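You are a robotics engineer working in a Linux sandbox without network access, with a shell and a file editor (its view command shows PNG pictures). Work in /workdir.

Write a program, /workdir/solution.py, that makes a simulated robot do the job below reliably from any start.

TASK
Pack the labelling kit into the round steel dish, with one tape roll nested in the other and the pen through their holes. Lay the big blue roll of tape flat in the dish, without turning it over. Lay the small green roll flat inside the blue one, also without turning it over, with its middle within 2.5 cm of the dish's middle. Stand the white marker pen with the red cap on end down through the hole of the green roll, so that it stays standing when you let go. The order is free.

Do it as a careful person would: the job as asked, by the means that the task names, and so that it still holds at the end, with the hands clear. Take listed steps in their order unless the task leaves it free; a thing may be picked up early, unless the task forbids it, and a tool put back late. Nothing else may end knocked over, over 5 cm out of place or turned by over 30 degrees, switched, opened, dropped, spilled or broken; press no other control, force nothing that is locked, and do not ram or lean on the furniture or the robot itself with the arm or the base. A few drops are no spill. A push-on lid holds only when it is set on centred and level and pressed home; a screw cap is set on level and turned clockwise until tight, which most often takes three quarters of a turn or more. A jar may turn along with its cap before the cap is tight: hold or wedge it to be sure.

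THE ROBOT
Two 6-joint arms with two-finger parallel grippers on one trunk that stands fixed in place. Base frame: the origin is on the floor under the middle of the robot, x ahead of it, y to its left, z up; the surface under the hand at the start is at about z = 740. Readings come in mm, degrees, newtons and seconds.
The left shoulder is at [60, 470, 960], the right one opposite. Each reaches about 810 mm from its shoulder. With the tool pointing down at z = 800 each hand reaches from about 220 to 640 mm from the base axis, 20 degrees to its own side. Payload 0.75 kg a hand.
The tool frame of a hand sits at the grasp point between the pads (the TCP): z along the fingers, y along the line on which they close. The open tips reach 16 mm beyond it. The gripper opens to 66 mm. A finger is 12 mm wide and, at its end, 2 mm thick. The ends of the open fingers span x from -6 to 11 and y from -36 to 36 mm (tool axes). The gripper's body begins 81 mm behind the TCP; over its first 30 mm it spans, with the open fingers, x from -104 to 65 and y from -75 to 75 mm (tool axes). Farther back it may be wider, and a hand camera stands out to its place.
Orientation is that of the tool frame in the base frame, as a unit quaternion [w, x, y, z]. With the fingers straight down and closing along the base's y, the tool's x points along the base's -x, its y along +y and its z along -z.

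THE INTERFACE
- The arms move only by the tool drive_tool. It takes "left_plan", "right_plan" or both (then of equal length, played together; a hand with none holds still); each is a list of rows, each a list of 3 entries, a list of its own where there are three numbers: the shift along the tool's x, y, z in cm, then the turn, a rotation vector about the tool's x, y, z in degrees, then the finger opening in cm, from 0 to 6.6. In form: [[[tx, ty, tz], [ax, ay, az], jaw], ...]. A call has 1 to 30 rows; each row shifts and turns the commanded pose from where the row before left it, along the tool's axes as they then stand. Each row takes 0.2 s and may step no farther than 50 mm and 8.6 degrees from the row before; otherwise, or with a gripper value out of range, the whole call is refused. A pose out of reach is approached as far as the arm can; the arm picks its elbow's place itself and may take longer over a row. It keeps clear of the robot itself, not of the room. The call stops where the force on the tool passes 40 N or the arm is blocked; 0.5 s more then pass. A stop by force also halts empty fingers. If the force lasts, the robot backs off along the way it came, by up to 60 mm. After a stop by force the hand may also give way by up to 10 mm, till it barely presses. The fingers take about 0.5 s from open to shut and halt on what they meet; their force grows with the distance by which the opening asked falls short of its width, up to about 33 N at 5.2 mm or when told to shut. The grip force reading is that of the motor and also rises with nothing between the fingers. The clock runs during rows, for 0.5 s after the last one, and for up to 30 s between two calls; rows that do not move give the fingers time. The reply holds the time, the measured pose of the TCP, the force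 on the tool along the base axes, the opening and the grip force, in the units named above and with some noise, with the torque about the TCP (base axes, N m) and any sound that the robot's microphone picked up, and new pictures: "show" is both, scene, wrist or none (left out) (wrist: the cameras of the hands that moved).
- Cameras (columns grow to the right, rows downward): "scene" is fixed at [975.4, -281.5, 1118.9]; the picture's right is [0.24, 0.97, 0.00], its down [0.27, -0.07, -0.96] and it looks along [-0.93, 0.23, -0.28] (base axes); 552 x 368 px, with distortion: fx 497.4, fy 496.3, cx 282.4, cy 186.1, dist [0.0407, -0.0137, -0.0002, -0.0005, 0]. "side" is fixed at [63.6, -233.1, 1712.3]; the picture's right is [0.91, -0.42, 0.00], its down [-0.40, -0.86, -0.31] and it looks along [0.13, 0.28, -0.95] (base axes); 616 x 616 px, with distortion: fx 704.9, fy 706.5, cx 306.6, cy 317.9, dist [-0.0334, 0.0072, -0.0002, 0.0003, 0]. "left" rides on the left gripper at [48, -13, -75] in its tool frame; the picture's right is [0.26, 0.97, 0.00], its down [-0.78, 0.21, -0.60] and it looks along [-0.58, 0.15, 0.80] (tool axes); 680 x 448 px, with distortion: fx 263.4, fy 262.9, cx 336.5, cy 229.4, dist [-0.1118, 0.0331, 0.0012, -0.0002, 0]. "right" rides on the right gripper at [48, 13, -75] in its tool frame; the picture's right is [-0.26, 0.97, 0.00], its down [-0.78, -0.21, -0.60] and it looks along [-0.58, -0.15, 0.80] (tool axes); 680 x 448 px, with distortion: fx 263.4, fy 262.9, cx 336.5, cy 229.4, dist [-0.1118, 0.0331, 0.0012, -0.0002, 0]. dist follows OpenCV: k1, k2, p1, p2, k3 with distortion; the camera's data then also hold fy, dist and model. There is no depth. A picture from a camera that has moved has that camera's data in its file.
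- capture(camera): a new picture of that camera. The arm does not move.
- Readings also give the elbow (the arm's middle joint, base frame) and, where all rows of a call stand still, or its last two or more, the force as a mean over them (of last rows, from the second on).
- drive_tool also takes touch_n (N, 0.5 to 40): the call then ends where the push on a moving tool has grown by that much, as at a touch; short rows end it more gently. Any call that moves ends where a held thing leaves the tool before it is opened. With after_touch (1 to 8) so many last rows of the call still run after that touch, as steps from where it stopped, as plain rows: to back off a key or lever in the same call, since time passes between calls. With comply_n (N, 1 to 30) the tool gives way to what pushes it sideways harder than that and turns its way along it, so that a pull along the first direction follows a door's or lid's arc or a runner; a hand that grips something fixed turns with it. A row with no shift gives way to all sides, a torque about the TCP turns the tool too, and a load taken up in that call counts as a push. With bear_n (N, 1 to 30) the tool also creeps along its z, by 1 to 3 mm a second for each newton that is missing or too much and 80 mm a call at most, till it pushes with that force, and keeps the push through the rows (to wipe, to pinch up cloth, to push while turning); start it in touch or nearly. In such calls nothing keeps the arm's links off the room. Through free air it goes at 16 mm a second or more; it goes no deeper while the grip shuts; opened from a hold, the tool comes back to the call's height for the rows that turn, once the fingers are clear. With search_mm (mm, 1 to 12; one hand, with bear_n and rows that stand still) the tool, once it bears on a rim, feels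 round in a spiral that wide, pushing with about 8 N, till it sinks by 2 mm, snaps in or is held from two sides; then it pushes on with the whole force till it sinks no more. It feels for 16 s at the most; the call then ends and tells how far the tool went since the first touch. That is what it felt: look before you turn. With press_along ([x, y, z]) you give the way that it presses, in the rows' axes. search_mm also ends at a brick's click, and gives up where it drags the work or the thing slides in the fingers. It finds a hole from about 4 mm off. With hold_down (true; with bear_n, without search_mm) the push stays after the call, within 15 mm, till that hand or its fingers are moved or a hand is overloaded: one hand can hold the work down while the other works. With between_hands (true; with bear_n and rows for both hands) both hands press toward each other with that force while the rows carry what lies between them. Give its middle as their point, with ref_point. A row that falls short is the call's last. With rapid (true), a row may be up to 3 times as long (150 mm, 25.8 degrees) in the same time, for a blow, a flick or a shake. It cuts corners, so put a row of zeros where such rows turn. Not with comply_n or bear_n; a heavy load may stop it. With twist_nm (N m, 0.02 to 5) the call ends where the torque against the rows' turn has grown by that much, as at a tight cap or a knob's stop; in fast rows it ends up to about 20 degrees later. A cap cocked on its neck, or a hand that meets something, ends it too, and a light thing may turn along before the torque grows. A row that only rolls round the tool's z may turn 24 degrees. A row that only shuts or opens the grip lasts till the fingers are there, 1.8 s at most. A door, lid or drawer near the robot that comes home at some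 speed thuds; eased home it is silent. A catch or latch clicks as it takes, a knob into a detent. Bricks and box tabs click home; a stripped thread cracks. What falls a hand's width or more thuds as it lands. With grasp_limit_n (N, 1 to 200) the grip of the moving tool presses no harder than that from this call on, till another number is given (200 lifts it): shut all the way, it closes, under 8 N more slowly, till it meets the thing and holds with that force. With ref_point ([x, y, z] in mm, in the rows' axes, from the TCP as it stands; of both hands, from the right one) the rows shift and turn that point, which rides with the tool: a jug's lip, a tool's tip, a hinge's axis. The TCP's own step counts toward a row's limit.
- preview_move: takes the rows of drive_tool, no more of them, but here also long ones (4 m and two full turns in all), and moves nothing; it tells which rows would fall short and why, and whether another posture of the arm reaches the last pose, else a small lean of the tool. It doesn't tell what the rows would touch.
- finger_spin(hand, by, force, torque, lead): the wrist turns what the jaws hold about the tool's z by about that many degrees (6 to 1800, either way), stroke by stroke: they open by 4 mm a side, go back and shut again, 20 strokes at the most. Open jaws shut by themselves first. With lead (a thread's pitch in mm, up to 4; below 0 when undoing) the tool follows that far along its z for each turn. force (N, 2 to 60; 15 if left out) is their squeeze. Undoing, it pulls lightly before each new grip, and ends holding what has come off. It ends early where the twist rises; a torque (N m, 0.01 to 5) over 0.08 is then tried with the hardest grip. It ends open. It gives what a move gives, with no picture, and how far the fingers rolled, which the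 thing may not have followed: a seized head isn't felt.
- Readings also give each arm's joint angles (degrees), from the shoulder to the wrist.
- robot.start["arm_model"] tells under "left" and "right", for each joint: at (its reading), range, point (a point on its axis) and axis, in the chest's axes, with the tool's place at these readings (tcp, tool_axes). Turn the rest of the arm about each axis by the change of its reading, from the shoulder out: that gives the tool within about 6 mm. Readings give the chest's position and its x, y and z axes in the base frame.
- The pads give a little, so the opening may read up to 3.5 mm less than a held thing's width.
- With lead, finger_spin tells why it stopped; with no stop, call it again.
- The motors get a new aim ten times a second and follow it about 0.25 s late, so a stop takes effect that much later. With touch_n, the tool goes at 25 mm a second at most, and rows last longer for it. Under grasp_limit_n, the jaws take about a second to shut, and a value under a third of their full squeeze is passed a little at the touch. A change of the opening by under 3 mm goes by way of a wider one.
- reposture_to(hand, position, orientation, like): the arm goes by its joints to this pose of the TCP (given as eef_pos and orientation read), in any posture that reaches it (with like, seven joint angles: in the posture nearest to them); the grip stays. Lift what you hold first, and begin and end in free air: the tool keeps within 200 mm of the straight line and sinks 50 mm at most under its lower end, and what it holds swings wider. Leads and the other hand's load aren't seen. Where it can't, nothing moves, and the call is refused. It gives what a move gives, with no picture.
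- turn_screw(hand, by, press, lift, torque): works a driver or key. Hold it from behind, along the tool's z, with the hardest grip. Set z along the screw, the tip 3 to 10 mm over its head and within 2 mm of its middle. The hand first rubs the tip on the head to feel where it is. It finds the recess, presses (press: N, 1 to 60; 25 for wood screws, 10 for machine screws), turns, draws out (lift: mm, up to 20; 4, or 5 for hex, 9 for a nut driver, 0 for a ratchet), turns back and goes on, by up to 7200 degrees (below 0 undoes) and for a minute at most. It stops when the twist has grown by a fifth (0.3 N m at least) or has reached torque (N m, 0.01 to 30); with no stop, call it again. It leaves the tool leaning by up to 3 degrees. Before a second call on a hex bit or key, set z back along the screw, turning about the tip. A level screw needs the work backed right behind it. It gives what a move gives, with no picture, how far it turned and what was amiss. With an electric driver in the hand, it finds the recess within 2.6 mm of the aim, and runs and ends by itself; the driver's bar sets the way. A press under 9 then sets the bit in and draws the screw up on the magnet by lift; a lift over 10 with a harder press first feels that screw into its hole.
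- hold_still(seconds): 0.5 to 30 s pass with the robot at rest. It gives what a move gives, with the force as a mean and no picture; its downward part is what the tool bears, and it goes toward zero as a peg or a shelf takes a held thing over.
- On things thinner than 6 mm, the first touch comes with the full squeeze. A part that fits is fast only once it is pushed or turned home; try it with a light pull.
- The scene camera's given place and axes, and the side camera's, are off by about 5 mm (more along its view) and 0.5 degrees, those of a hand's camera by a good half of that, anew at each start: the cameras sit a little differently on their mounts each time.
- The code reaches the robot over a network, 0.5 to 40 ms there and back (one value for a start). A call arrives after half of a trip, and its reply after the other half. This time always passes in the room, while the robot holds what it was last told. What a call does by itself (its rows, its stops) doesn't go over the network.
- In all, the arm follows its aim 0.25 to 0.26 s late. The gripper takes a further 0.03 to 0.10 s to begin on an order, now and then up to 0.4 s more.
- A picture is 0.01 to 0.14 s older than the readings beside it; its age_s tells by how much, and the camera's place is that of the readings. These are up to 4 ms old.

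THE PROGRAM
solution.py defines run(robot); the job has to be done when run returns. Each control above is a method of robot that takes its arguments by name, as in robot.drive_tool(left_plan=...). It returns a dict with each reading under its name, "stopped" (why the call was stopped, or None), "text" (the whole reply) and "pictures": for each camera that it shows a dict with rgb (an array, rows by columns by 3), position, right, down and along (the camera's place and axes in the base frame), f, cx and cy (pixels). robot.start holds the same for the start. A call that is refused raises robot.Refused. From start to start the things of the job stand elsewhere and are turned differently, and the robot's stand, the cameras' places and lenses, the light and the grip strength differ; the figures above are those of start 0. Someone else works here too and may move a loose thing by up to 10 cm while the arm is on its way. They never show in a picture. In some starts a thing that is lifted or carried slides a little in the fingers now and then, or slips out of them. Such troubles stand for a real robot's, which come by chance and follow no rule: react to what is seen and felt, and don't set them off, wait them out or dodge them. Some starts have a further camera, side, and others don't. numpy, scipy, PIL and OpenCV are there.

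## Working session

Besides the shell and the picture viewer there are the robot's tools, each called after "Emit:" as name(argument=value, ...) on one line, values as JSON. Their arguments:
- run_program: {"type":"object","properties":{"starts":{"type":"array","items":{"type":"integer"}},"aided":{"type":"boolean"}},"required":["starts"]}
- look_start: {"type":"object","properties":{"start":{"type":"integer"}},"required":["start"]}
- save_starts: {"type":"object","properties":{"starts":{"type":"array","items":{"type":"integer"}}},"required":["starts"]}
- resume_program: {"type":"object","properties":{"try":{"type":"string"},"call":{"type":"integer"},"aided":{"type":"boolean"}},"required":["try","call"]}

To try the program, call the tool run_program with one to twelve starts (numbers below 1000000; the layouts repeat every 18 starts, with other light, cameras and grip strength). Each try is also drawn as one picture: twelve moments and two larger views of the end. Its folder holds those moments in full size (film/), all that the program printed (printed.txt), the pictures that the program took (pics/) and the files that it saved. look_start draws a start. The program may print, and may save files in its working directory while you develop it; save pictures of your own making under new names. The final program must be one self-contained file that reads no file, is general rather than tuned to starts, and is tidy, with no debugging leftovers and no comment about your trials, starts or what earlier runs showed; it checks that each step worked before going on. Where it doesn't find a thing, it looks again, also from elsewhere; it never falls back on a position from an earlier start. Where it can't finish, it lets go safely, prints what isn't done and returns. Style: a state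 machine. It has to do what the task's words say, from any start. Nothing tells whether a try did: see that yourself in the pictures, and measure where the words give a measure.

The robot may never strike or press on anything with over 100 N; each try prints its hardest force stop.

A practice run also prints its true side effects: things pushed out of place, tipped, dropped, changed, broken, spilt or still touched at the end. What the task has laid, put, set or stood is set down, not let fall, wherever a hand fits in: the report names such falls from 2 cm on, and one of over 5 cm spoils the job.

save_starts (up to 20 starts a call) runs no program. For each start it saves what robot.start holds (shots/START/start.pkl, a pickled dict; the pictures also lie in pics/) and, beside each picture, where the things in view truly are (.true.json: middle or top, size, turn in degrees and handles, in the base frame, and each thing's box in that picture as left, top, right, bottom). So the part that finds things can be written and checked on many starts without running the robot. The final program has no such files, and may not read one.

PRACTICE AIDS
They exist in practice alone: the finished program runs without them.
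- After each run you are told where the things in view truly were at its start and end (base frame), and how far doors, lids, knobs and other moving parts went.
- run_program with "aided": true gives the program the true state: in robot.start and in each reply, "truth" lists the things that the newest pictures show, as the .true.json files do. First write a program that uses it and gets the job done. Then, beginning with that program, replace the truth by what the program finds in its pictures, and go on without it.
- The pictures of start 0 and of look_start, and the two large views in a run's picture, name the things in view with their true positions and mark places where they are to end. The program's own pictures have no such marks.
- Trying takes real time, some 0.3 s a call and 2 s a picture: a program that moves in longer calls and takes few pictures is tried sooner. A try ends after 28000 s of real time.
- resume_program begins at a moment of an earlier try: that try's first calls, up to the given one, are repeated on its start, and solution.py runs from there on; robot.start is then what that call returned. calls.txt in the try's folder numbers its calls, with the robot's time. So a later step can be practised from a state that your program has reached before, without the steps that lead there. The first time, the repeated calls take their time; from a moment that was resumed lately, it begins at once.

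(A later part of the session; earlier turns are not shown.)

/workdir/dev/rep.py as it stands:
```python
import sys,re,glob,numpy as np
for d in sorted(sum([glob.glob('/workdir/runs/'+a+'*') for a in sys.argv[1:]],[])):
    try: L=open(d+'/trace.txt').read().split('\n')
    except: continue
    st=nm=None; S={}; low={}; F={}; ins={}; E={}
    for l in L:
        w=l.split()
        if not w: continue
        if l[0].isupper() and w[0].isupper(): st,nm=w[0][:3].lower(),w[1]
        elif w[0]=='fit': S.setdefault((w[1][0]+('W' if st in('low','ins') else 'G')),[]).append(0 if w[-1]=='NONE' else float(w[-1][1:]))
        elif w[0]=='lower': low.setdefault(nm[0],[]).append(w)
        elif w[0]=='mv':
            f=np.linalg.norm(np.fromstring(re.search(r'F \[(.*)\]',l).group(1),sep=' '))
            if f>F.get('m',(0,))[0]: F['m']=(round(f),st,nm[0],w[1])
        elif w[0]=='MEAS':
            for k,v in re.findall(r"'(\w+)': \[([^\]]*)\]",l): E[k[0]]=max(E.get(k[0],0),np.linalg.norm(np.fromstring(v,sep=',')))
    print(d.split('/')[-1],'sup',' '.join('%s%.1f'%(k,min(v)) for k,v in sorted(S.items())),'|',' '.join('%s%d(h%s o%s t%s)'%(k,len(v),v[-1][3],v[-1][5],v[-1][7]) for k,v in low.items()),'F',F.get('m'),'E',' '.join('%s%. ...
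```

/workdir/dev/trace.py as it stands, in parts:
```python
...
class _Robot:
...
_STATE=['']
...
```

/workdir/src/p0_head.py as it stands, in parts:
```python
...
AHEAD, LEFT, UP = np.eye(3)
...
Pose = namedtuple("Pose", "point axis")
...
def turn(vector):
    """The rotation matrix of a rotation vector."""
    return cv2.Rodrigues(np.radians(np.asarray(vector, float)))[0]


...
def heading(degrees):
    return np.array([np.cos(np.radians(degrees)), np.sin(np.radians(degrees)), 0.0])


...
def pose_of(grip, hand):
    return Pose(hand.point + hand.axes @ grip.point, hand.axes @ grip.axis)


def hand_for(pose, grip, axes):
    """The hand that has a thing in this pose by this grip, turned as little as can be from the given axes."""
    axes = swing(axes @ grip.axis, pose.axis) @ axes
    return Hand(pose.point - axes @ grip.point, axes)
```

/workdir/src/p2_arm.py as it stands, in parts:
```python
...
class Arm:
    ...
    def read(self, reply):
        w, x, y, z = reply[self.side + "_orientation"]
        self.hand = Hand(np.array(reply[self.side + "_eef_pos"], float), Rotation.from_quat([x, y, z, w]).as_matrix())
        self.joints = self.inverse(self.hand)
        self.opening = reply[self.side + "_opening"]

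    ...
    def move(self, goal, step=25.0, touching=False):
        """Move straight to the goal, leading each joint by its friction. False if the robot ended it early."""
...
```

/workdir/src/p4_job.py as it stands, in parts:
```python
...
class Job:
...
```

Emit:
run_program(starts=[7,12,13,14,15,16,17], aided=true)

```text
start 7: the program ran to its end; ended at 251 s after 121 calls; force stops 0; side effects: none; picture: runs/013_start7/film.png
truly, at the start (base frame, mm): masking tape middle [250.0, 196.0, 752.0], turned -91.0 degrees; steel parts dish middle [271.0, -20.0, 761.0], turned 7.0 degrees; insulating tape middle [321.0, -229.0, 749.0], turned -106.0 degrees; parts dish top [271.0, -20.0, 754.0], turned 7.0 degrees; marker pen middle [399.0, 85.0, 749.0], turned -89.0 degrees; dial cord pulley middle [447.0, 165.0, 756.0], turned to 0.0 degrees (shut 0.0, open 360.0); sorting tray middle [478.0, -85.0, 750.0], turned -90.0 degrees; three pulley bracket middle [455.0, 162.0, 753.0], turned -90.0 degrees; dial cord pulley middle [457.0, 183.0, 744.0], turned to -0.0 degrees (shut 0.0, open 360.0); pulled tuning knob middle [480.0, -350.0, 749.0], turned -90.0 degrees; snapped dial cord middle [497.0, 204.0, 751.0]; 6 mm pan head screw middle [496.0, 191.0, 742.0], turned -158.0 degrees; tuner circuit board middle [580.0, -275.0, 749.0], turned -82.0 degrees; 5 mm pan head screw middle [486.0, 213.0, 742.0], turned -81.0 degrees; 6 mm pan head screw middle [489.0, 218.0, 742.0], turned -65.0 degrees; split washer middle [479.0, 234.0, 740.0], turned -28.0 degrees
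truly, at the end (base frame, mm): masking tape middle [276.0, -22.0, 766.0], turned -33.0 degrees; steel parts dish middle [271.0, -21.0, 761.0], turned 8.0 degrees; insulating tape middle [268.0, -23.0, 763.0], turned 175.0 degrees; parts dish top [271.0, -21.0, 754.0], turned 8.0 degrees; marker pen middle [273.0, -21.0, 822.0], turned 86.0 degrees; pulled tone knob middle [465.0, -405.0, 749.0], turned -10.0 degrees; pulled tuning knob middle [480.0, -350.0, 749.0], turned -90.0 degrees; two pulley bracket middle [480.0, 360.0, 746.0], turned -90.0 degrees; dial pointer carriage middle [488.0, 329.0, 747.0], turned -86.0 degrees; pulled tone knob middle [515.0, -395.0, 749.0], turned -50.0 degrees; dial cord pulley middle [447.0, 165.0, 756.0], turned to 0.0 degrees (shut 0.0, open 360.0); snapped dial cord middle [497.0, 204.0, 751.0]; three pulley bracket middle [455.0, 162.0, 753.0], turned -90.0 degrees; sponge middle [420.0, -570.0, 756.0]; tuner circuit board middle [580.0, -275.0, 749.0], turned -82.0 degrees; bath start button middle [545.0, -565.0, 774.0], slid to -0.0 (shut 0.0, open 2.0)
truly, parts that move: dial cord pulley turns from 0 (shut) to 360 (open) degrees: 0 at the start, 0 to 0 on the way, 0 at the end; dial cord pulley turns from 0 (shut) to 360 (open) degrees: -0 at the start, -0 to -0 on the way, -0 at the end; dial cord pulley turns from 0 (shut) to 360 (open) degrees: -0 at the start, -0 to -0 on the way, -0 at the end; dial cord pulley turns from 0 (shut) to 360 (open) degrees: 0 at the start, 0 to 0 on the way, 0 at the end; dial cord pulley turns from 0 (shut) to 360 (open) degrees: -0 at the start, -0 to -0 on the way, -0 at the end; dial cord pulley turns from 0 (shut) to 360 (open) degrees: -0 at the start, -0 to -0 on the way, -0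 at the end; bath start button slides from 0 (shut) to 2 (open) mm: -0 at the start, -0 to -0 on the way, -0 at the end
cho sea app gra car low rel ins cho sea app gra car low rel ins cho sea app gra car low rel ins cho fin res
RESULT ['blue', 'green', 'pen'] {'blue': 1, 'green': 1, 'pen': 1} calls 121 t 251.3 shift [array([ 4.9,  1. , -8.8]), array([-0.5,  2.8,  0.7])]

start 12: the program ran to its end; ended at 307 s after 150 calls; force stops 0; side effects: none; picture: runs/013_start12/film.png
truly, at the start (base frame, mm): masking tape middle [254.0, 202.0, 752.0], turned -91.0 degrees; steel parts dish middle [263.0, -10.0, 761.0], turned -89.0 degrees; insulating tape middle [308.0, -204.0, 749.0], turned 90.0 degrees; parts dish top [263.0, -10.0, 754.0], turned -89.0 degrees; marker pen middle [372.0, 15.0, 749.0], turned -99.0 degrees; pulled tuning knob middle [480.0, -350.0, 749.0], turned -90.0 degrees; dial cord pulley middle [447.0, 165.0, 756.0], turned to 0.0 degrees (shut 0.0, open 360.0); pulled tone knob middle [465.0, -405.0, 749.0], turned -10.0 degrees; three pulley bracket middle [455.0, 162.0, 753.0], turned -90.0 degrees; sorting tray middle [478.0, -85.0, 750.0], turned -90.0 degrees; tuner circuit board middle [580.0, -275.0, 749.0], turned -82.0 degrees; snapped dial cord middle [497.0, 204.0, 751.0]; 7 mm pan head screw middle [442.0, 277.0, 742.0], turned -39.0 degrees; 7 mm pan head screw middle [448.0, 278.0, 742.0], turned -36.0 degrees; dial cord spring middle [514.0, 223.0, 742.0], turned -19.0 degrees; 6 mm pan head screw middle [462.0, 279.0, 742.0], turned -112.0 degrees
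truly, at the end (base frame, mm): masking tape middle [267.0, -10.0, 766.0], turned -27.0 degrees; steel parts dish middle [264.0, -10.0, 761.0], turned -89.0 degrees; insulating tape middle [260.0, -11.0, 763.0], turned 29.0 degrees; parts dish top [264.0, -10.0, 754.0], turned -89.0 degrees; marker pen middle [256.0, -11.0, 821.0], turned -98.0 degrees; dial cord pulley middle [470.0, 372.0, 749.0], turned to -0.0 degrees (shut 0.0, open 360.0); pulled tone knob middle [465.0, -405.0, 749.0], turned -10.0 degrees; pulled tuning knob middle [480.0, -350.0, 749.0], turned -90.0 degrees; two pulley bracket middle [480.0, 360.0, 746.0], turned -90.0 degrees; dial pointer carriage middle [488.0, 329.0, 747.0], turned -86.0 degrees; pulled tone knob middle [515.0, -395.0, 749.0], turned -50.0 degrees; dial cord pulley middle [447.0, 165.0, 756.0], turned to 0.0 degrees (shut 0.0, open 360.0); dial cord pulley middle [457.0, 183.0, 744.0], turned to -0.0 degrees (shut 0.0, open 360.0); snapped dial cord middle [497.0, 204.0, 751.0]; three pulley bracket middle [455.0, 162.0, 753.0], turned -90.0 degrees; sponge middle [420.0, -570.0, 756.0]
truly, parts that move: dial cord pulley turns from 0 (shut) to 360 (open) degrees: 0 at the start, 0 to 0 on the way, 0 at the end; dial cord pulley turns from 0 (shut) to 360 (open) degrees: 0 at the start, 0 to 0 on the way, 0 at the end; dial cord pulley turns from 0 (shut) to 360 (open) degrees: -0 at the start, -0 to -0 on the way, -0 at the end; dial cord pulley turns from 0 (shut) to 360 (open) degrees: -0 at the start, -0 to -0 on the way, -0 at the end; dial cord pulley turns from 0 (shut) to 360 (open) degrees: -0 at the start, -0 to -0 on the way, -0 at the end; dial cord pulley turns from 0 (shut) to 360 (open) degrees: -0 at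 the start, -0 to -0 on the way, -0 at the end
cho sea app gra car low rel ins cho sea app gra car low rel ins cho sea app gra cho sea app gra put cho sea app gra car low rel ins cho fin res
RESULT ['blue', 'green', 'pen'] {'blue': 1, 'green': 1, 'pen': 3} calls 150 t 306.9 shift [array([-0. , -2.8, -2.1]), array([ 3.4,  0.2, -4.1])]

start 13: the program ran to its end; ended at 264 s after 134 calls; force stops 0; side effects: none; picture: runs/013_start13/film.png
truly, at the start (base frame, mm): masking tape middle [278.0, 300.0, 752.0], turned -78.0 degrees; steel parts dish middle [360.0, 0.0, 761.0], turned -90.0 degrees; insulating tape middle [300.0, -160.0, 749.0], turned 147.0 degrees; parts dish top [360.0, 0.0, 754.0], turned -90.0 degrees; marker pen middle [415.0, 146.0, 749.0], turned 50.0 degrees; dial cord pulley middle [497.0, 215.0, 756.0], turned to 0.0 degrees (shut 0.0, open 360.0); three pulley bracket middle [505.0, 212.0, 753.0], turned -90.0 degrees; dial cord pulley middle [507.0, 233.0, 744.0], turned to -0.0 degrees (shut 0.0, open 360.0); 7 mm pan head screw middle [492.0, 327.0, 742.0], turned -39.0 degrees; 7 mm pan head screw middle [498.0, 328.0, 742.0], turned -36.0 degrees; 5 mm pan head screw middle [504.0, 325.0, 742.0], turned 119.0 degrees; snapped dial cord middle [547.0, 254.0, 751.0]; 5 mm pan head screw middle [503.0, 331.0, 742.0], turned 174.0 degrees; split washer middle [529.0, 284.0, 740.0], turned -28.0 degrees; 7 mm pan head screw middle [527.0, 296.0, 742.0], turned 147.0 degrees; 6 mm pan head screw middle [512.0, 330.0, 742.0], turned -112.0 degrees
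truly, at the end (base frame, mm): masking tape middle [359.0, 3.0, 766.0], turned -27.0 degrees; steel parts dish middle [359.0, 1.0, 761.0], turned -89.0 degrees; insulating tape middle [366.0, 6.0, 763.0], turned 82.0 degrees; parts dish top [359.0, 1.0, 754.0], turned -89.0 degrees; marker pen middle [366.0, 4.0, 821.0], turned -32.0 degrees; 7 mm pan head screw middle [498.0, 328.0, 742.0], turned -36.0 degrees; pulled tone knob middle [515.0, -355.0, 749.0], turned -10.0 degrees; sponge middle [470.0, -520.0, 756.0]; dial cord pulley middle [497.0, 215.0, 756.0], turned to 0.0 degrees (shut 0.0, open 360.0); pulled tuning knob middle [530.0, -300.0, 749.0], turned -90.0 degrees; 13 mm flat washer middle [523.0, 329.0, 740.0], turned -39.0 degrees; 5 mm pan head screw middle [520.0, 295.0, 742.0], turned 107.0 degrees; 7 mm pan head screw middle [527.0, 296.0, 742.0], turned 147.0 degrees; dial cord pulley middle [507.0, 233.0, 744.0], turned to -0.0 degrees (shut 0.0, open 360.0); 7 mm pan head screw middle [537.0, 363.0, 742.0], turned 6.0 degrees; dial pointer carriage middle [538.0, 379.0, 747.0], turned -86.0 degrees
truly, parts that move: dial cord pulley turns from 0 (shut) to 360 (open) degrees: 0 at the start, 0 to 0 on the way, 0 at the end; dial cord pulley turns from 0 (shut) to 360 (open) degrees: -0 at the start, -0 to -0 on the way, -0 at the end; dial cord pulley turns from 0 (shut) to 360 (open) degrees: 0 at the start, 0 to 0 on the way, 0 at the end; dial cord pulley turns from 0 (shut) to 360 (open) degrees: -0 at the start, -0 to -0 on the way, -0 at the end
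cho sea app gra cho sea app gra car low rel ins cho sea app gra car low rel ins cho sea app gra car low rel ins cho fin res
  !! call 10 stopped in row 8 (left hand): the held thing left the tool; the commanded pose is now the measured one ["left joints allow a turn about the tool's z of: [200.0, -150.0]", 'stopped in row 8 (left hand): the held thing left the tool; the commanded pose is now the measured one']
RESULT ['blue', 'green', 'pen'] {'blue': 2, 'green': 1, 'pen': 1} calls 134 t 263.8 shift [array([ 1.6,  1.9, -0.8]), array([0.3, 1.1, 2.2])]

start 14: the program ran to its end; ended at 300 s after 146 calls; force stops 0; side effects: none; picture: runs/013_start14/film.png
truly, at the start (base frame, mm): masking tape middle [329.0, 192.0, 752.0], turned -150.0 degrees; steel parts dish middle [302.0, -49.0, 761.0], turned -176.0 degrees; insulating tape middle [345.0, -195.0, 749.0], turned -10.0 degrees; parts dish top [302.0, -49.0, 754.0], turned -176.0 degrees; marker pen middle [323.0, 55.0, 749.0], turned 0.0 degrees; dial cord pulley middle [447.0, 165.0, 756.0], turned to 0.0 degrees (shut 0.0, open 360.0); three pulley bracket middle [455.0, 162.0, 753.0], turned -90.0 degrees; dial cord pulley middle [457.0, 183.0, 744.0], turned to -0.0 degrees (shut 0.0, open 360.0); snapped dial cord middle [497.0, 204.0, 751.0]; split washer middle [479.0, 234.0, 740.0], turned -28.0 degrees; 7 mm pan head screw middle [477.0, 245.0, 742.0], turned 147.0 degrees; sorting tray middle [478.0, -85.0, 750.0], turned -90.0 degrees; 7 mm pan head screw middle [442.0, 277.0, 742.0], turned -39.0 degrees; dial cord spring middle [514.0, 223.0, 742.0], turned -19.0 degrees; 7 mm pan head screw middle [448.0, 278.0, 742.0], turned -36.0 degrees; 5 mm pan head screw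 middle [454.0, 275.0, 742.0], turned 119.0 degrees
truly, at the end (base frame, mm): masking tape middle [302.0, -53.0, 766.0], turned 15.0 degrees; steel parts dish middle [302.0, -49.0, 761.0], turned -176.0 degrees; insulating tape middle [307.0, -48.0, 763.0], turned -34.0 degrees; parts dish top [302.0, -49.0, 754.0], turned -176.0 degrees; marker pen middle [306.0, -49.0, 821.0], turned -84.0 degrees; 5 mm pan head screw middle [442.0, 289.0, 742.0], turned 93.0 degrees; 7 mm pan head screw middle [449.0, 303.0, 742.0], turned 179.0 degrees; 8 mm pan head screw middle [456.0, 303.0, 746.0], turned 52.0 degrees; 5 mm pan head screw middle [454.0, 299.0, 745.0], turned -96.0 degrees; 4 mm pan head screw middle [449.0, 295.0, 742.0], turned -156.0 degrees; 5 mm pan head screw middle [454.0, 309.0, 742.0], turned -162.0 degrees; dial cord pulley middle [470.0, 372.0, 749.0], turned to -0.0 degrees (shut 0.0, open 360.0); 7 mm pan head screw middle [442.0, 277.0, 742.0], turned -39.0 degrees; pulled tone knob middle [465.0, -405.0, 749.0], turned -10.0 degrees; 5 mm pan head screw middle [449.0, 290.0, 742.0], turned 68.0 degrees; 5 mm pan head screw middle [447.0, 285.0, 742.0], turned -8.0 degrees
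truly, parts that move: dial cord pulley turns from 0 (shut) to 360 (open) degrees: 0 at the start, 0 to 0 on the way, 0 at the end; dial cord pulley turns from 0 (shut) to 360 (open) degrees: -0 at the start, -0 to -0 on the way, -0 at the end; dial cord pulley turns from 0 (shut) to 360 (open) degrees: -0 at the start, -0 to -0 on the way, -0 at the end; dial cord pulley turns from 0 (shut) to 360 (open) degrees: -0 at the start, -0 to -0 on the way, -0 at the end; dial cord pulley turns from 0 (shut) to 360 (open) degrees: -0 at the start, -0 to -0 on the way, -0 at the end
cho sea app gra car low rel ins cho sea app gra car low rel ins cho sea app gra put cho sea app gra car low rel ins cho fin res
RESULT ['blue', 'green', 'pen'] {'blue': 1, 'green': 1, 'pen': 2} calls 146 t 299.6 shift [array([ 5. ,  3.5, -1.4]), array([-4.1,  2.8,  5.8])]

start 15: the program ran to its end; ended at 254 s after 125 calls; force stops 0; side effects: none; picture: runs/013_start15/film.png
truly, at the start (base frame, mm): masking tape middle [277.0, 172.0, 752.0], turned -44.0 degrees; steel parts dish middle [283.0, -27.0, 761.0], turned -6.0 degrees; insulating tape middle [408.0, -224.0, 749.0], turned 40.0 degrees; parts dish top [283.0, -27.0, 754.0], turned -6.0 degrees; marker pen middle [419.0, 19.0, 749.0], turned -92.0 degrees; dial cord pulley middle [497.0, 165.0, 756.0], turned to 0.0 degrees (shut 0.0, open 360.0); three pulley bracket middle [505.0, 162.0, 753.0], turned -90.0 degrees; dial cord pulley middle [507.0, 183.0, 744.0], turned to -0.0 degrees (shut 0.0, open 360.0); snapped dial cord middle [547.0, 204.0, 751.0]; 5 mm pan head screw middle [520.0, 245.0, 742.0], turned 107.0 degrees; 7 mm pan head screw middle [527.0, 245.0, 742.0], turned 147.0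 degrees; 6 mm pan head screw middle [552.0, 238.0, 744.0], turned -68.0 degrees; dial cord spring middle [564.0, 223.0, 742.0], turned -19.0 degrees; 7 mm pan head screw middle [535.0, 262.0, 742.0], turned 1.0 degrees; 6 mm pan head screw middle [530.0, 265.0, 742.0], turned 149.0 degrees; 6 mm hex nut middle [568.0, 237.0, 741.0], turned -68.0 degrees
truly, at the end (base frame, mm): masking tape middle [286.0, -30.0, 766.0], turned 6.0 degrees; steel parts dish middle [283.0, -27.0, 761.0], turned -5.0 degrees; insulating tape middle [287.0, -23.0, 763.0], turned -41.0 degrees; parts dish top [283.0, -27.0, 754.0], turned -5.0 degrees; marker pen middle [291.0, -23.0, 821.0], turned 105.0 degrees; pulled tone knob middle [515.0, -405.0, 749.0], turned -10.0 degrees; pulled tuning knob middle [530.0, -350.0, 749.0], turned -90.0 degrees; two pulley bracket middle [530.0, 360.0, 746.0], turned -90.0 degrees; dial cord pulley middle [550.0, 351.0, 749.0], turned to -0.0 degrees (shut 0.0, open 360.0); dial cord pulley middle [497.0, 165.0, 756.0], turned to 0.0 degrees (shut 0.0, open 360.0); pulled tone knob middle [565.0, -395.0, 749.0], turned -50.0 degrees; sponge middle [470.0, -570.0, 756.0]; three pulley bracket middle [505.0, 162.0, 753.0], turned -90.0 degrees; tuner circuit board middle [630.0, -275.0, 749.0], turned -82.0 degrees; bath start button middle [595.0, -565.0, 774.0], slid to -0.0 (shut 0.0, open 2.0); sorting tray middle [528.0, -85.0, 750.0], turned -90.0 degrees
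truly, parts that move: dial cord pulley turns from 0 (shut) to 360 (open) degrees: 0 at the start, 0 to 0 on the way, 0 at the end; dial cord pulley turns from 0 (shut) to 360 (open) degrees: -0 at the start, -0 to -0 on the way, -0 at the end; dial cord pulley turns from 0 (shut) to 360 (open) degrees: -0 at the start, -0 to -0 on the way, -0 at the end; dial cord pulley turns from 0 (shut) to 360 (open) degrees: -0 at the start, -0 to -0 on the way, -0 at the end; dial cord pulley turns from 0 (shut) to 360 (open) degrees: -0 at the start, -0 to -0 on the way, -0 at the end; bath start button slides from 0 (shut) to 2 (open) mm: -0 at the start, -0 to -0 on the way, -0 at the end
cho sea app gra car low rel ins cho sea app gra car low rel ins cho sea app gra car low rel ins cho fin res
RESULT ['blue', 'green', 'pen'] {'blue': 1, 'green': 1, 'pen': 1} calls 125 t 254.2 shift [array([0.9, 2.5, 4.4]), array([ 2.3, -3.5, -2.1])]

start 16: the program ran to its end; ended at 255 s after 133 calls; force stops 0; side effects: none; picture: runs/013_start16/film.png
truly, at the start (base frame, mm): masking tape middle [246.0, 177.0, 752.0], turned 58.0 degrees; steel parts dish middle [279.0, -19.0, 761.0], turned -96.0 degrees; insulating tape middle [320.0, -245.0, 749.0], turned -66.0 degrees; parts dish top [279.0, -19.0, 754.0], turned -96.0 degrees; marker pen middle [365.0, 175.0, 749.0], turned -80.0 degrees; dial cord pulley middle [447.0, 165.0, 756.0], turned to 0.0 degrees (shut 0.0, open 360.0); three pulley bracket middle [455.0, 162.0, 753.0], turned -90.0 degrees; dial cord pulley middle [457.0, 183.0, 744.0], turned to -0.0 degrees (shut 0.0, open 360.0); pulled tuning knob middle [480.0, -350.0, 749.0], turned -90.0 degrees; snapped dial cord middle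 [497.0, 204.0, 751.0]; sorting tray middle [478.0, -85.0, 750.0], turned -90.0 degrees; pulled tone knob middle [465.0, -405.0, 749.0], turned -10.0 degrees; dial cord spring middle [514.0, 223.0, 742.0], turned -19.0 degrees; tuner circuit board middle [580.0, -275.0, 749.0], turned -82.0 degrees; pulled tone knob middle [515.0, -395.0, 749.0], turned -50.0 degrees; 12.8 mm crowned washer middle [514.0, 246.0, 740.0], turned -56.0 degrees
truly, at the end (base frame, mm): masking tape middle [284.0, -23.0, 766.0], turned 109.0 degrees; steel parts dish middle [279.0, -20.0, 761.0], turned -94.0 degrees; insulating tape middle [277.0, -21.0, 763.0], turned -165.0 degrees; parts dish top [279.0, -20.0, 754.0], turned -94.0 degrees; marker pen middle [276.0, -21.0, 821.0], turned -98.0 degrees; 7 mm pan head screw middle [442.0, 277.0, 742.0], turned -39.0 degrees; pulled tone knob middle [465.0, -405.0, 749.0], turned -10.0 degrees; 5 mm pan head screw middle [449.0, 290.0, 742.0], turned 68.0 degrees; 5 mm pan head screw middle [447.0, 285.0, 742.0], turned -8.0 degrees; 7 mm pan head screw middle [448.0, 278.0, 742.0], turned -36.0 degrees; pulled tuning knob middle [480.0, -350.0, 749.0], turned -90.0 degrees; 7 mm pan head screw middle [454.0, 287.0, 742.0], turned 114.0 degrees; 5 mm pan head screw middle [453.0, 281.0, 742.0], turned 174.0 degrees; 5 mm pan head screw middle [461.0, 295.0, 742.0], turned 61.0 degrees; 5 mm pan head screw middle [454.0, 275.0, 742.0], turned 119.0 degrees; 6 mm pan head screw middle [462.0, 280.0, 742.0], turned -112.0 degrees
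truly, parts that move: dial cord pulley turns from 0 (shut) to 360 (open) degrees: 0 at the start, 0 to 0 on the way, 0 at the end; dial cord pulley turns from 0 (shut) to 360 (open) degrees: -0 at the start, -0 to -0 on the way, -0 at the end; dial cord pulley turns from 0 (shut) to 360 (open) degrees: -0 at the start, -0 to -0 on the way, -0 at the end; dial cord pulley turns from 0 (shut) to 360 (open) degrees: 0 at the start, 0 to 0 on the way, -0 at the end; dial cord pulley turns from 0 (shut) to 360 (open) degrees: -0 at the start, -0 to -0 on the way, -0 at the end; dial cord pulley turns from 0 (shut) to 360 (open) degrees: -0 at the start, -0 to -0 on the way, -0 at the end
cho sea app gra car low rel ins cho sea app gra car low rel ins cho sea app gra car low rel ins cho fin res
RESULT ['blue', 'green', 'pen'] {'blue': 1, 'green': 1, 'pen': 1} calls 133 t 254.9 shift [array([ 3. , -0.2,  0.4]), array([-1.2, -1.8,  7.4])]

start 17: the program ran to its end; ended at 254 s after 130 calls; force stops 0; side effects: none; picture: runs/013_start17/film.png
truly, at the start (base frame, mm): masking tape middle [290.0, 230.0, 752.0], turned -99.0 degrees; steel parts dish middle [380.0, 30.0, 761.0], turned -3.0 degrees; insulating tape middle [343.0, -126.0, 749.0], turned 98.0 degrees; parts dish top [380.0, 30.0, 754.0], turned -3.0 degrees; marker pen middle [419.0, 214.0, 749.0], turned -105.0 degrees; dial cord pulley middle [497.0, 215.0, 756.0], turned to 0.0 degrees (shut 0.0, open 360.0); three pulley bracket middle [505.0, 212.0, 753.0], turned -90.0 degrees; dial cord pulley middle [506.0, 218.0, 747.0], turned to -0.0 degrees (shut 0.0, open 360.0); dial cord pulley middle [507.0, 233.0, 744.0], turned to -0.0 degrees (shut 0.0, open 360.0);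 snapped dial cord middle [547.0, 254.0, 751.0]; sorting tray middle [528.0, -35.0, 750.0], turned -90.0 degrees; 12.2 mm crowned washer middle [507.0, 352.0, 743.0], turned -19.0 degrees; 13 mm flat washer middle [523.0, 329.0, 740.0], turned -39.0 degrees; snapped dial cord middle [600.0, 252.0, 748.0]; dial pointer carriage middle [538.0, 379.0, 747.0], turned -86.0 degrees
truly, at the end (base frame, mm): masking tape middle [381.0, 29.0, 766.0], turned -7.0 degrees; steel parts dish middle [380.0, 30.0, 761.0], turned -3.0 degrees; insulating tape middle [384.0, 36.0, 763.0], turned 110.0 degrees; parts dish top [380.0, 30.0, 754.0], turned -3.0 degrees; marker pen middle [383.0, 36.0, 821.0], turned -85.0 degrees; 12.2 mm crowned washer middle [507.0, 352.0, 743.0], turned -19.0 degrees; pulled tone knob middle [515.0, -355.0, 749.0], turned -10.0 degrees; dial cord pulley middle [497.0, 215.0, 756.0], turned to 0.0 degrees (shut 0.0, open 360.0); 13 mm flat washer middle [523.0, 329.0, 740.0], turned -39.0 degrees; sponge middle [470.0, -520.0, 756.0]; pulled tuning knob middle [530.0, -300.0, 749.0], turned -90.0 degrees; dial cord pulley middle [507.0, 233.0, 744.0], turned to -0.0 degrees (shut 0.0, open 360.0); two pulley bracket middle [529.0, 410.0, 746.0], turned -90.0 degrees; dial pointer carriage middle [538.0, 379.0, 747.0], turned -86.0 degrees; dial cord pulley middle [506.0, 218.0, 747.0], turned to -0.0 degrees (shut 0.0, open 360.0); three pulley bracket middle [505.0, 212.0, 753.0], turned -90.0 degrees
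truly, parts that move: dial cord pulley turns from 0 (shut) to 360 (open) degrees: 0 at the start, 0 to 0 on the way, 0 at the end; dial cord pulley turns from 0 (shut) to 360 (open) degrees: -0 at the start, -0 to -0 on the way, -0 at the end; dial cord pulley turns from 0 (shut) to 360 (open) degrees: -0 at the start, -0 to -0 on the way, -0 at the end; dial cord pulley turns from 0 (shut) to 360 (open) degrees: -0 at the start, -0 to -0 on the way, -0 at the end
cho sea app gra car low rel ins cho sea app gra car low rel ins cho sea app gra car low rel ins cho fin res
RESULT ['blue', 'green', 'pen'] {'blue': 1, 'green': 1, 'pen': 1} calls 130 t 253.6 shift [array([ 1.5,  2.3, -3.5]), array([ 0.8, -1.8, -0.7])]
```

```bash
cd /workdir; python3 dev/rep.py 013; sed -n 9,34p runs/013_start13/trace.txt | cut -c1-190; echo; awk '/^APPROACH pen/{f=1} f{print} /^CARRY pen/{exit}' runs/013_start12/trace.txt | sed "s/'blue'.*'pen'/pen/" | cut -c1-170
```

```text
013_start12 sup bG1.7 bW2.2 dW1.6 gG2.0 gW1.2 pG0.0 pW1.7 | b4(h0.5 o1.2 t0.5) g5(h-0.1 o3.6 t0.7) p4(h0.7 o2.3 t1.1) F (25, 'gra', 'p', '98') E d2 g1 p2
013_start13 sup bG1.2 bW2.2 dW1.6 gG2.0 gW2.2 pG1.4 pW1.8 | b5(h0.9 o1.8 t0.3) g4(h0.4 o2.1 t0.1) p4(h0.1 o1.7 t0.4) F (19, 'low', 'g', '79') E d3 g1 p2
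013_start14 sup bG2.3 bW2.3 dW1.7 gG1.9 gW2.0 pG2.3 pW1.9 | b4(h0.5 o1.5 t0.5) g4(h0.1 o0.6 t0.4) p6(h0.7 o0.7 t0.6) F (19, 'put', 'p', '92') E d2 g2 p2
013_start15 sup bG1.0 bW2.3 dW1.7 gG1.4 gW1.9 pG2.1 pW2.0 | b4(h-0.0 o1.6 t0.4) g4(h0.2 o1.2 t0.5) p5(h0.2 o2.4 t0.5) F (20, 'gra', 'p', '84') E d1 g1 p2
013_start16 sup bG1.8 bW2.3 dW1.5 gG2.1 gW2.0 pG2.3 pW1.9 | b4(h0.0 o1.6 t0.6) g6(h0.2 o1.9 t0.9) p5(h0.5 o1.5 t0.9) F (16, 'low', 'b', '14') E d2 g2 p2
013_start17 sup bG1.7 bW2.3 dW1.6 gG2.0 gW2.1 pG2.0 pW1.8 | b4(h0.9 o1.4 t0.4) g4(h0.6 o1.8 t0.5) p6(h0.2 o0.9 t0.3) F (21, 'car', 'g', '49') E d2 g1 p2
013_start7 sup bG1.9 bW2.3 dW1.7 gG2.0 gW1.9 pG1.7 pW1.9 | b4(h-0.1 o1.4 t0.4) g4(h0.1 o0.3 t0.1) p4(h0.5 o3.3 t0.6) F (21, 'gra', 'p', '88') E d1 g1 p2
GRASP blue call 3 t 9.0
  mv 4 l [288. 355. 805.] err [-0.1 -0.8  0.9] [-0.3 -0.2  0. ] q [ 20.  15. 128.  10.  56.  23.] o 40.0 F [-1. -0. -0.] 
  pic call 5 ['left'] {'blue': [278.0, 300.0, 752.0], 'dish': [360.0, 0.0, 761.0], 'green': [300.0, -160.0, 749.0], 'pen': [415.0, 146.0, 749.0]}
    fit blue 1 [276.6 303.9 763. ] [ 0.9 -1.9 57.3] s2.6
  mv 6 l [273. 351. 763.] err [-0.9 -1.3  0.9] [-0.2 -0.1 -0.1] q [ 22.  22. 131.  13.  47.  22.] o 40.0 F [-6.  1. -1.] 
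  pic call 7 ['left'] {'blue': [278.0, 300.0, 752.0], 'dish': [360.0, 0.0, 761.0], 'green': [300.0, -160.0, 749.0], 'pen': [415.0, 146.0, 749.0]}
    fit blue 1 [276.9 301.8 763.3] [ 1.1 -1.4 57.3] s1.8
  mv 8 l [273. 349. 763.] err [-1.6 -0.8  0.1] [-0.2  0.1  0. ] q [ 22.  22. 131.  13.  47.  21.] o 40.0 F [-7.  3. -1.] 
  !! call 10 stopped in row 8 (left hand): the held thing left the tool; the commanded pose is now the measured one ["left joints allow a turn about the tool's z of: [200.0, -150.0]", 'stopp
  mv 10 l [272. 348. 832.] err [0.  0.1 0.6] [ 0.  -0.2  0. ] q [ 22.   9. 130.  11.  60.  25.] o 0.0 F [-2.  2.  2.] EARLY
CHOOSE blue call 10 t 19.8
SEARCH blue call 10 t 19.8
  where {'dish': (array([359.,   0., 781.]), array([0., 0., 1.])), 'green': (array([ 299., -162.,  759.]), array([0., 0., 1.])), 'pen': (array([369., 100., 748.]), array([0.7, 0.8, 0. ])), '
APPROACH blue call 10 t 19.8
  mv 11 l [307. 357. 871.] err [-1.1  2.6 -1.9] [ 0.5  0.2 -0. ] q [ 17.   8. 122.  10.  69.  29.] o 66.0 F [-4.  2. -3.] 
  pic call 12 ['left'] {'blue': [276.0, 298.0, 752.0], 'dish': [360.0, 0.0, 761.0], 'green': [300.0, -160.0, 749.0], 'pen': [415.0, 146.0, 749.0]}
    fit blue 1 [273.2 305.5 762.5] [ 0.8 -2.3 57.2] s3.3
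GRASP blue call 12 t 22.8
  mv 13 l [279. 355. 805.] err [-0.7  0.5 -2.1] [0.1 0.4 0. ] q [ 20.  15. 130.  12.  54.  28.] o 40.0 F [-4.  2. -4.] 
  pic call 14 ['left'] {'blue': [276.0, 298.0, 752.0], 'dish': [360.0, 0.0, 761.0], 'green': [300.0, -160.0, 749.0], 'pen': [415.0, 146.0, 749.0]}
    fit blue 1 [273.7 302.4 762.8] [ 0.8 -1.6 57.3] s2.5
  mv 15 l [264. 349. 763.] err [ 0.4 -0.8 -0.6] [0.2 0.1 0.1] q [ 22.  21. 133.  16.  44.  26.] o 40.0 F [ 2. -2. -2.] 
  pic call 16 ['left'] {'blue': [276.0, 298.0, 752.0], 'dish': [360.0, 0.0, 761.0], 'green': [300.0, -160.0, 749.0], 'pen': [415.0, 146.0, 749.0]}
    fit blue 1 [274.1 300.  763. ] [ 0.9 -1.8 57.3] s1.2
  mv 17 l [265. 346. 763.] err [ 0.2 -0.7 -0.1] [0.1 0.1 0.3] q [ 22.  21. 133.  16.  45.  26.] o 40.0 F [-1.  1.  1.] 
  mv 19 l [265. 346. 832.] err [ 0.4 -0.1 -1.4] [ 0.1 -0.2  0.2] q [ 22.   8. 132.  13.  57.  31.] o 16.8 F [ 3. -2. -4.] 

APPROACH pen call 83 t 152.2
  mv 84 l [384.  94. 970.] err [ 0.3 -0.4 -5.8] [0.4 0.3 0.3] q [  34.   35.   66.   40.   92. -108.] o 65.8 F [ 1. -2. -4.] 
  mv 86 l [ 300.  350. 1000.] err [1.2 0.2 4. ] [-0.8 -0.9  0. ] q [ 26. -17. 118.   0.  77.  26.] o 65.8 F [-1.  0. -2.] 
  mv 87 r [ 387. -100.  850.] err [2.  3.2 4. ] [ 0.3 -0.4  0.1] q [ 41.  31.  88.  23.  55. -52.] o 66.0 F [-1. -0. -1.] 
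  pic call 88 ['right'] {pen: [372.0, 15.0, 749.0]}
    fit pen 1 [376.3  66.4 742.1] [ -8.3 -56.7  -0.1] s1.2
GRASP pen call 88 t 169.3
  mv 89 r [370. -35. 791.] err [1.6 2.8 2.1] [ 0.2 -0.5  0.2] q [ 47.  40.  86.  34.  42. -56.] o 33.0 F [4. 4. 0.] 
  pic call 90 ['right'] {pen: [372.0, 15.0, 749.0]}
    fit pen 1 NONE
  mv 91 r [378. -63. 855.] err [-0.4 -1.5 -8.9] [-0.5  0.6  0.1] q [ 43.  32.  90.  31.  48. -55.] o 33.0 F [12. 11. -3.] 
CHOOSE pen call 91 t 174.9
SEARCH pen call 91 t 174.9
  where {'dish': (array([268., -13., 781.]), array([0., 0., 1.])), pen: (array([376.,  66., 742.]), array([-0.1, -1. , -0. ]))}
APPROACH pen call 91 t 174.9
  mv 92 r [377. -65. 916.] err [-1.9 -2.4 -1.4] [-0.4  0.5 -0.1] q [ 43.  26.  86.  27.  58. -49.] o 33.0 F [-5. -5. -2.] 
  mv 93 r [ 300. -350. 1000.] err [-2.2 -0.8  3.9] [ 1.  -0.8  0.1] q [ 26. -17. 119.   1.  77.  26.] o 66.0 F [-0. -0.  2.] 
  mv 94 l [369.  14. 865.] err [-0.8 -1.6  1.2] [ 0.1 -0.5 -0.2] q [ 58.  51.  46.  -5.  88. -40.] o 65.8 F [-4.  8. -1.] 
  pic call 95 ['left'] {pen: [372.0, 15.0, 749.0]}
    fit pen 1 [384.4  74.7 749.7] [ -8.6 -56.6   1.2] s3.0
GRASP pen call 95 t 189.9
  mv 96 l [373.  -1. 804.] err [-1.  -1.5 -0.5] [ 0.2 -0.2 -0.4] q [ 56.  54.  53.   1.  72. -43.] o 25.5 F [ 4. -6.  0.] 
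  pic call 97 ['left'] {pen: [372.0, 15.0, 749.0]}
    fit pen 1 [382.5  75.8 749.1] [ -8.6 -56.6   1.3] s2.2
  mv 98 l [371.  -1. 758.] err [ 0.2 -1.5  5.2] [-0.1 -0.  -0.1] q [ 56.  57.  55.   1.  67. -43.] o 25.5 F [-14.  21.   2.] 
  pic call 99 ['left'] {pen: [372.0, 15.0, 749.0]}
    fit pen 1 [381.6  76.  748.4] [ -8.7 -56.6   1.6] s1.9
  mv 100 l [370.  -1. 756.] err [ 0.3 -0.6  1.8] [-0.  -0.1 -0.2] q [ 56.  57.  56.   1.  66. -43.] o 25.5 F [-2.  1. -1.] 
  mv 102 l [370.  -1. 827.] err [-0.4  0.9 -6.7] [0.6 0.2 0.2] q [ 56.  52.  54.   1.  74. -42.] o 15.4 F [ 12. -17.  -2.] 
PUT_DOWN pen call 102 t 201.9
  mv 103 l [370.  -0. 820.] err [-0.1 -0.1  0. ] [-0.1  0.1 -0.1] q [ 56.  52.  54.   1.  74. -42.] o 15.4 F [ 6. -9. -1.] 
  mv 104 l [262. 192. 825.] err [ 1.2 -0.6  0.9] [-0.3 -0.4  0.2] q [ 54.  14. 121.  -0.  45.  24.] o 15.4 F [ 4. -5. -4.] 
  mv 105 l [262. 192. 750.] err [ 1.2 -1.8  6.8] [-0.5 -0.4 -0.4] q [ 54.  25. 122.  -0.  33.  24.] o 15.4 F [-6.  8.  8.] 
  mv 107 l [263. 191. 872.] err [0.3 1.  3. ] [-0.5 -0.4 -0.1] q [ 54.   7. 119.  -0.  53.  24.] o 24.4 F [ 0.  1. -2.] 
CHOOSE pen call 107 t 214.6
SEARCH pen call 107 t 214.6
  where {'dish': (array([268., -13., 781.]), array([0., 0., 1.])), pen: (array([195., 231., 748.]), array([ 0.9, -0.5,  0. ]))}
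APPROACH pen call 107 t 214.6
  mv 108 l [275. 185. 873.] err [ 1.1 -1.9  1.9] [-0.5 -0.2 -0.3] q [49. 24. 96.  8. 83. 16.] o 65.8 F [ 4. -5.  1.] 
  pic call 109 ['left'] {pen: [255.0, 200.0, 749.0]}
    fit pen 1 [200.3 230.8 746.5] [ 49.6 -28.7   1.1] s3.0
GRASP pen call 109 t 217.8
  mv 110 l [281. 184. 798.] err [-1.6  0.8 -1.1] [-0.1  0.2 -0.1] q [ 49.  29. 105.   6.  63.  15.] o 32.8 F [ 2. -3. -1.] 
  pic call 111 ['left'] {pen: [255.0, 200.0, 749.0]}
    fit pen 1 [198.3 230.6 746.3] [ 49.5 -28.8   1.5] s2.3
  mv 112 l [268. 190. 755.] err [-0.  -0.7  1.5] [-0.1 -0.1  0.3] q [ 50.  32. 108.   7.  55.  16.] o 32.8 F [-2.  2. -1.] 
  pic call 113 ['left'] {pen: [255.0, 200.0, 749.0]}
    fit pen 1 [197.1 230.5 746.2] [ 49.5 -28.9   1.9] s2.1
  mv 114 l [266. 190. 754.] err [ 0.4 -0.8  1.5] [-0.1 -0.1 -0. ] q [ 51.  32. 109.   7.  54.  15.] o 32.8 F [ 2. -0.  2.] 
  mv 116 l [265. 189. 824.] err [-1.2  0.5 -1.4] [ 0.2 -0.1  0.1] q [ 51.  23. 108.   6.  64.  17.] o 15.4 F [ 3. -4. -2.] 
CARRY pen call 116 t 229.0
```

```bash
cd /workdir; cat build.sh; cat > dev/hook.py <<'E'

# ================= development only: made-up troubles to exercise the recovery
_HOOK=dict(drop=('blue','green','pen'), noside=True, topple=False)
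_rng=np.random.default_rng()
_JOB=[None]; _FIRED=set(); _WHEN={}
_init=Job.__init__
def _hinit(self, robot):
    _JOB[0]=self
    if _HOOK['noside']:
        robot.start=dict(robot.start); robot.start['pictures']={k:v for k,v in robot.start['pictures'].items() if k!='side'}
    for n in _HOOK['drop']: _WHEN[n]=(_rng.choice(_HOOK.get('when',['carry','carry','hover','low'])),_rng.uniform(0.4,1.0))
    _init(self, robot)
Job.__init__=_hinit
_dt=_Robot.drive_tool
def _hdrive(s, **k):
    j=_JOB[0]
    if j is not None and getattr(j,'holder',None) and j.name in _WHEN and j.name not in _FIRED:
        key=j.holder.side+'_plan'; when,f=_WHEN[j.name]
        if key in k and (when=='carry' and _STATE[0]=='CARRY' and len(k[key])>6 or when=='hover' and _STATE[0]=='LOWER' or when=='low' and _STATE[0]=='LOWER' and len(k[key])>3):
            _FIRED.add(j.name); rows=k[key][:max(1,int((len(k[key])-3)*f))]
            rows=rows[:24]+[[[0,0,0],[0,0,0],4.5]]*3+[[[0,0,0],[0,0,0],0]]*3
            rep=dict(_dt(s,**{key:rows})); rep['stopped']='hook'
            print('  !! HOOK drop',j.name,when,round(f,2),'call',s.n,np.round(rep[j.holder.side+'_eef_pos']))
            return rep
    return _dt(s,**k)
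_Robot.drive_tool=_hdrive
_rel=Job.release
def _hrel(self):
    if _HOOK['topple'] and self.name=='pen' and 'topple' not in _FIRED:
        _FIRED.add('topple'); p=pose_of(self.grip,self.holder.hand); a=turn(12*heading(_rng.uniform(0,360)))@UP
        self.holder.move(hand_for(Pose(p.point+2*UP,a),self.grip,self.holder.hand.axes),6.0,touching=True); print('  !! HOOK topple',a)
    return _rel(self)
Job.release=_hrel
E
cat > build.sh <<'E'
#!/bin/bash
cd /workdir
cat src/p0_head.py src/p1_vision.py src/p2_arm.py src/p3_plan.py src/p4_job.py > solution.py
[ "$1" = final ] || cat dev/trace.py >> solution.py
[ "$1" = hook ] && cat dev/hook.py >> solution.py
python3 -c "import ast;ast.parse(open('solution.py').read())" && wc -l solution.py
E
./build.sh hook
```

```text
#!/bin/bash
cd /workdir; cat src/p[0-9]*.py > solution.py
if [ "$1" != final ]; then cat dev/trace.py >> solution.py; fi
python3 -m py_compile solution.py; wc -l solution.py
1271 solution.py
```

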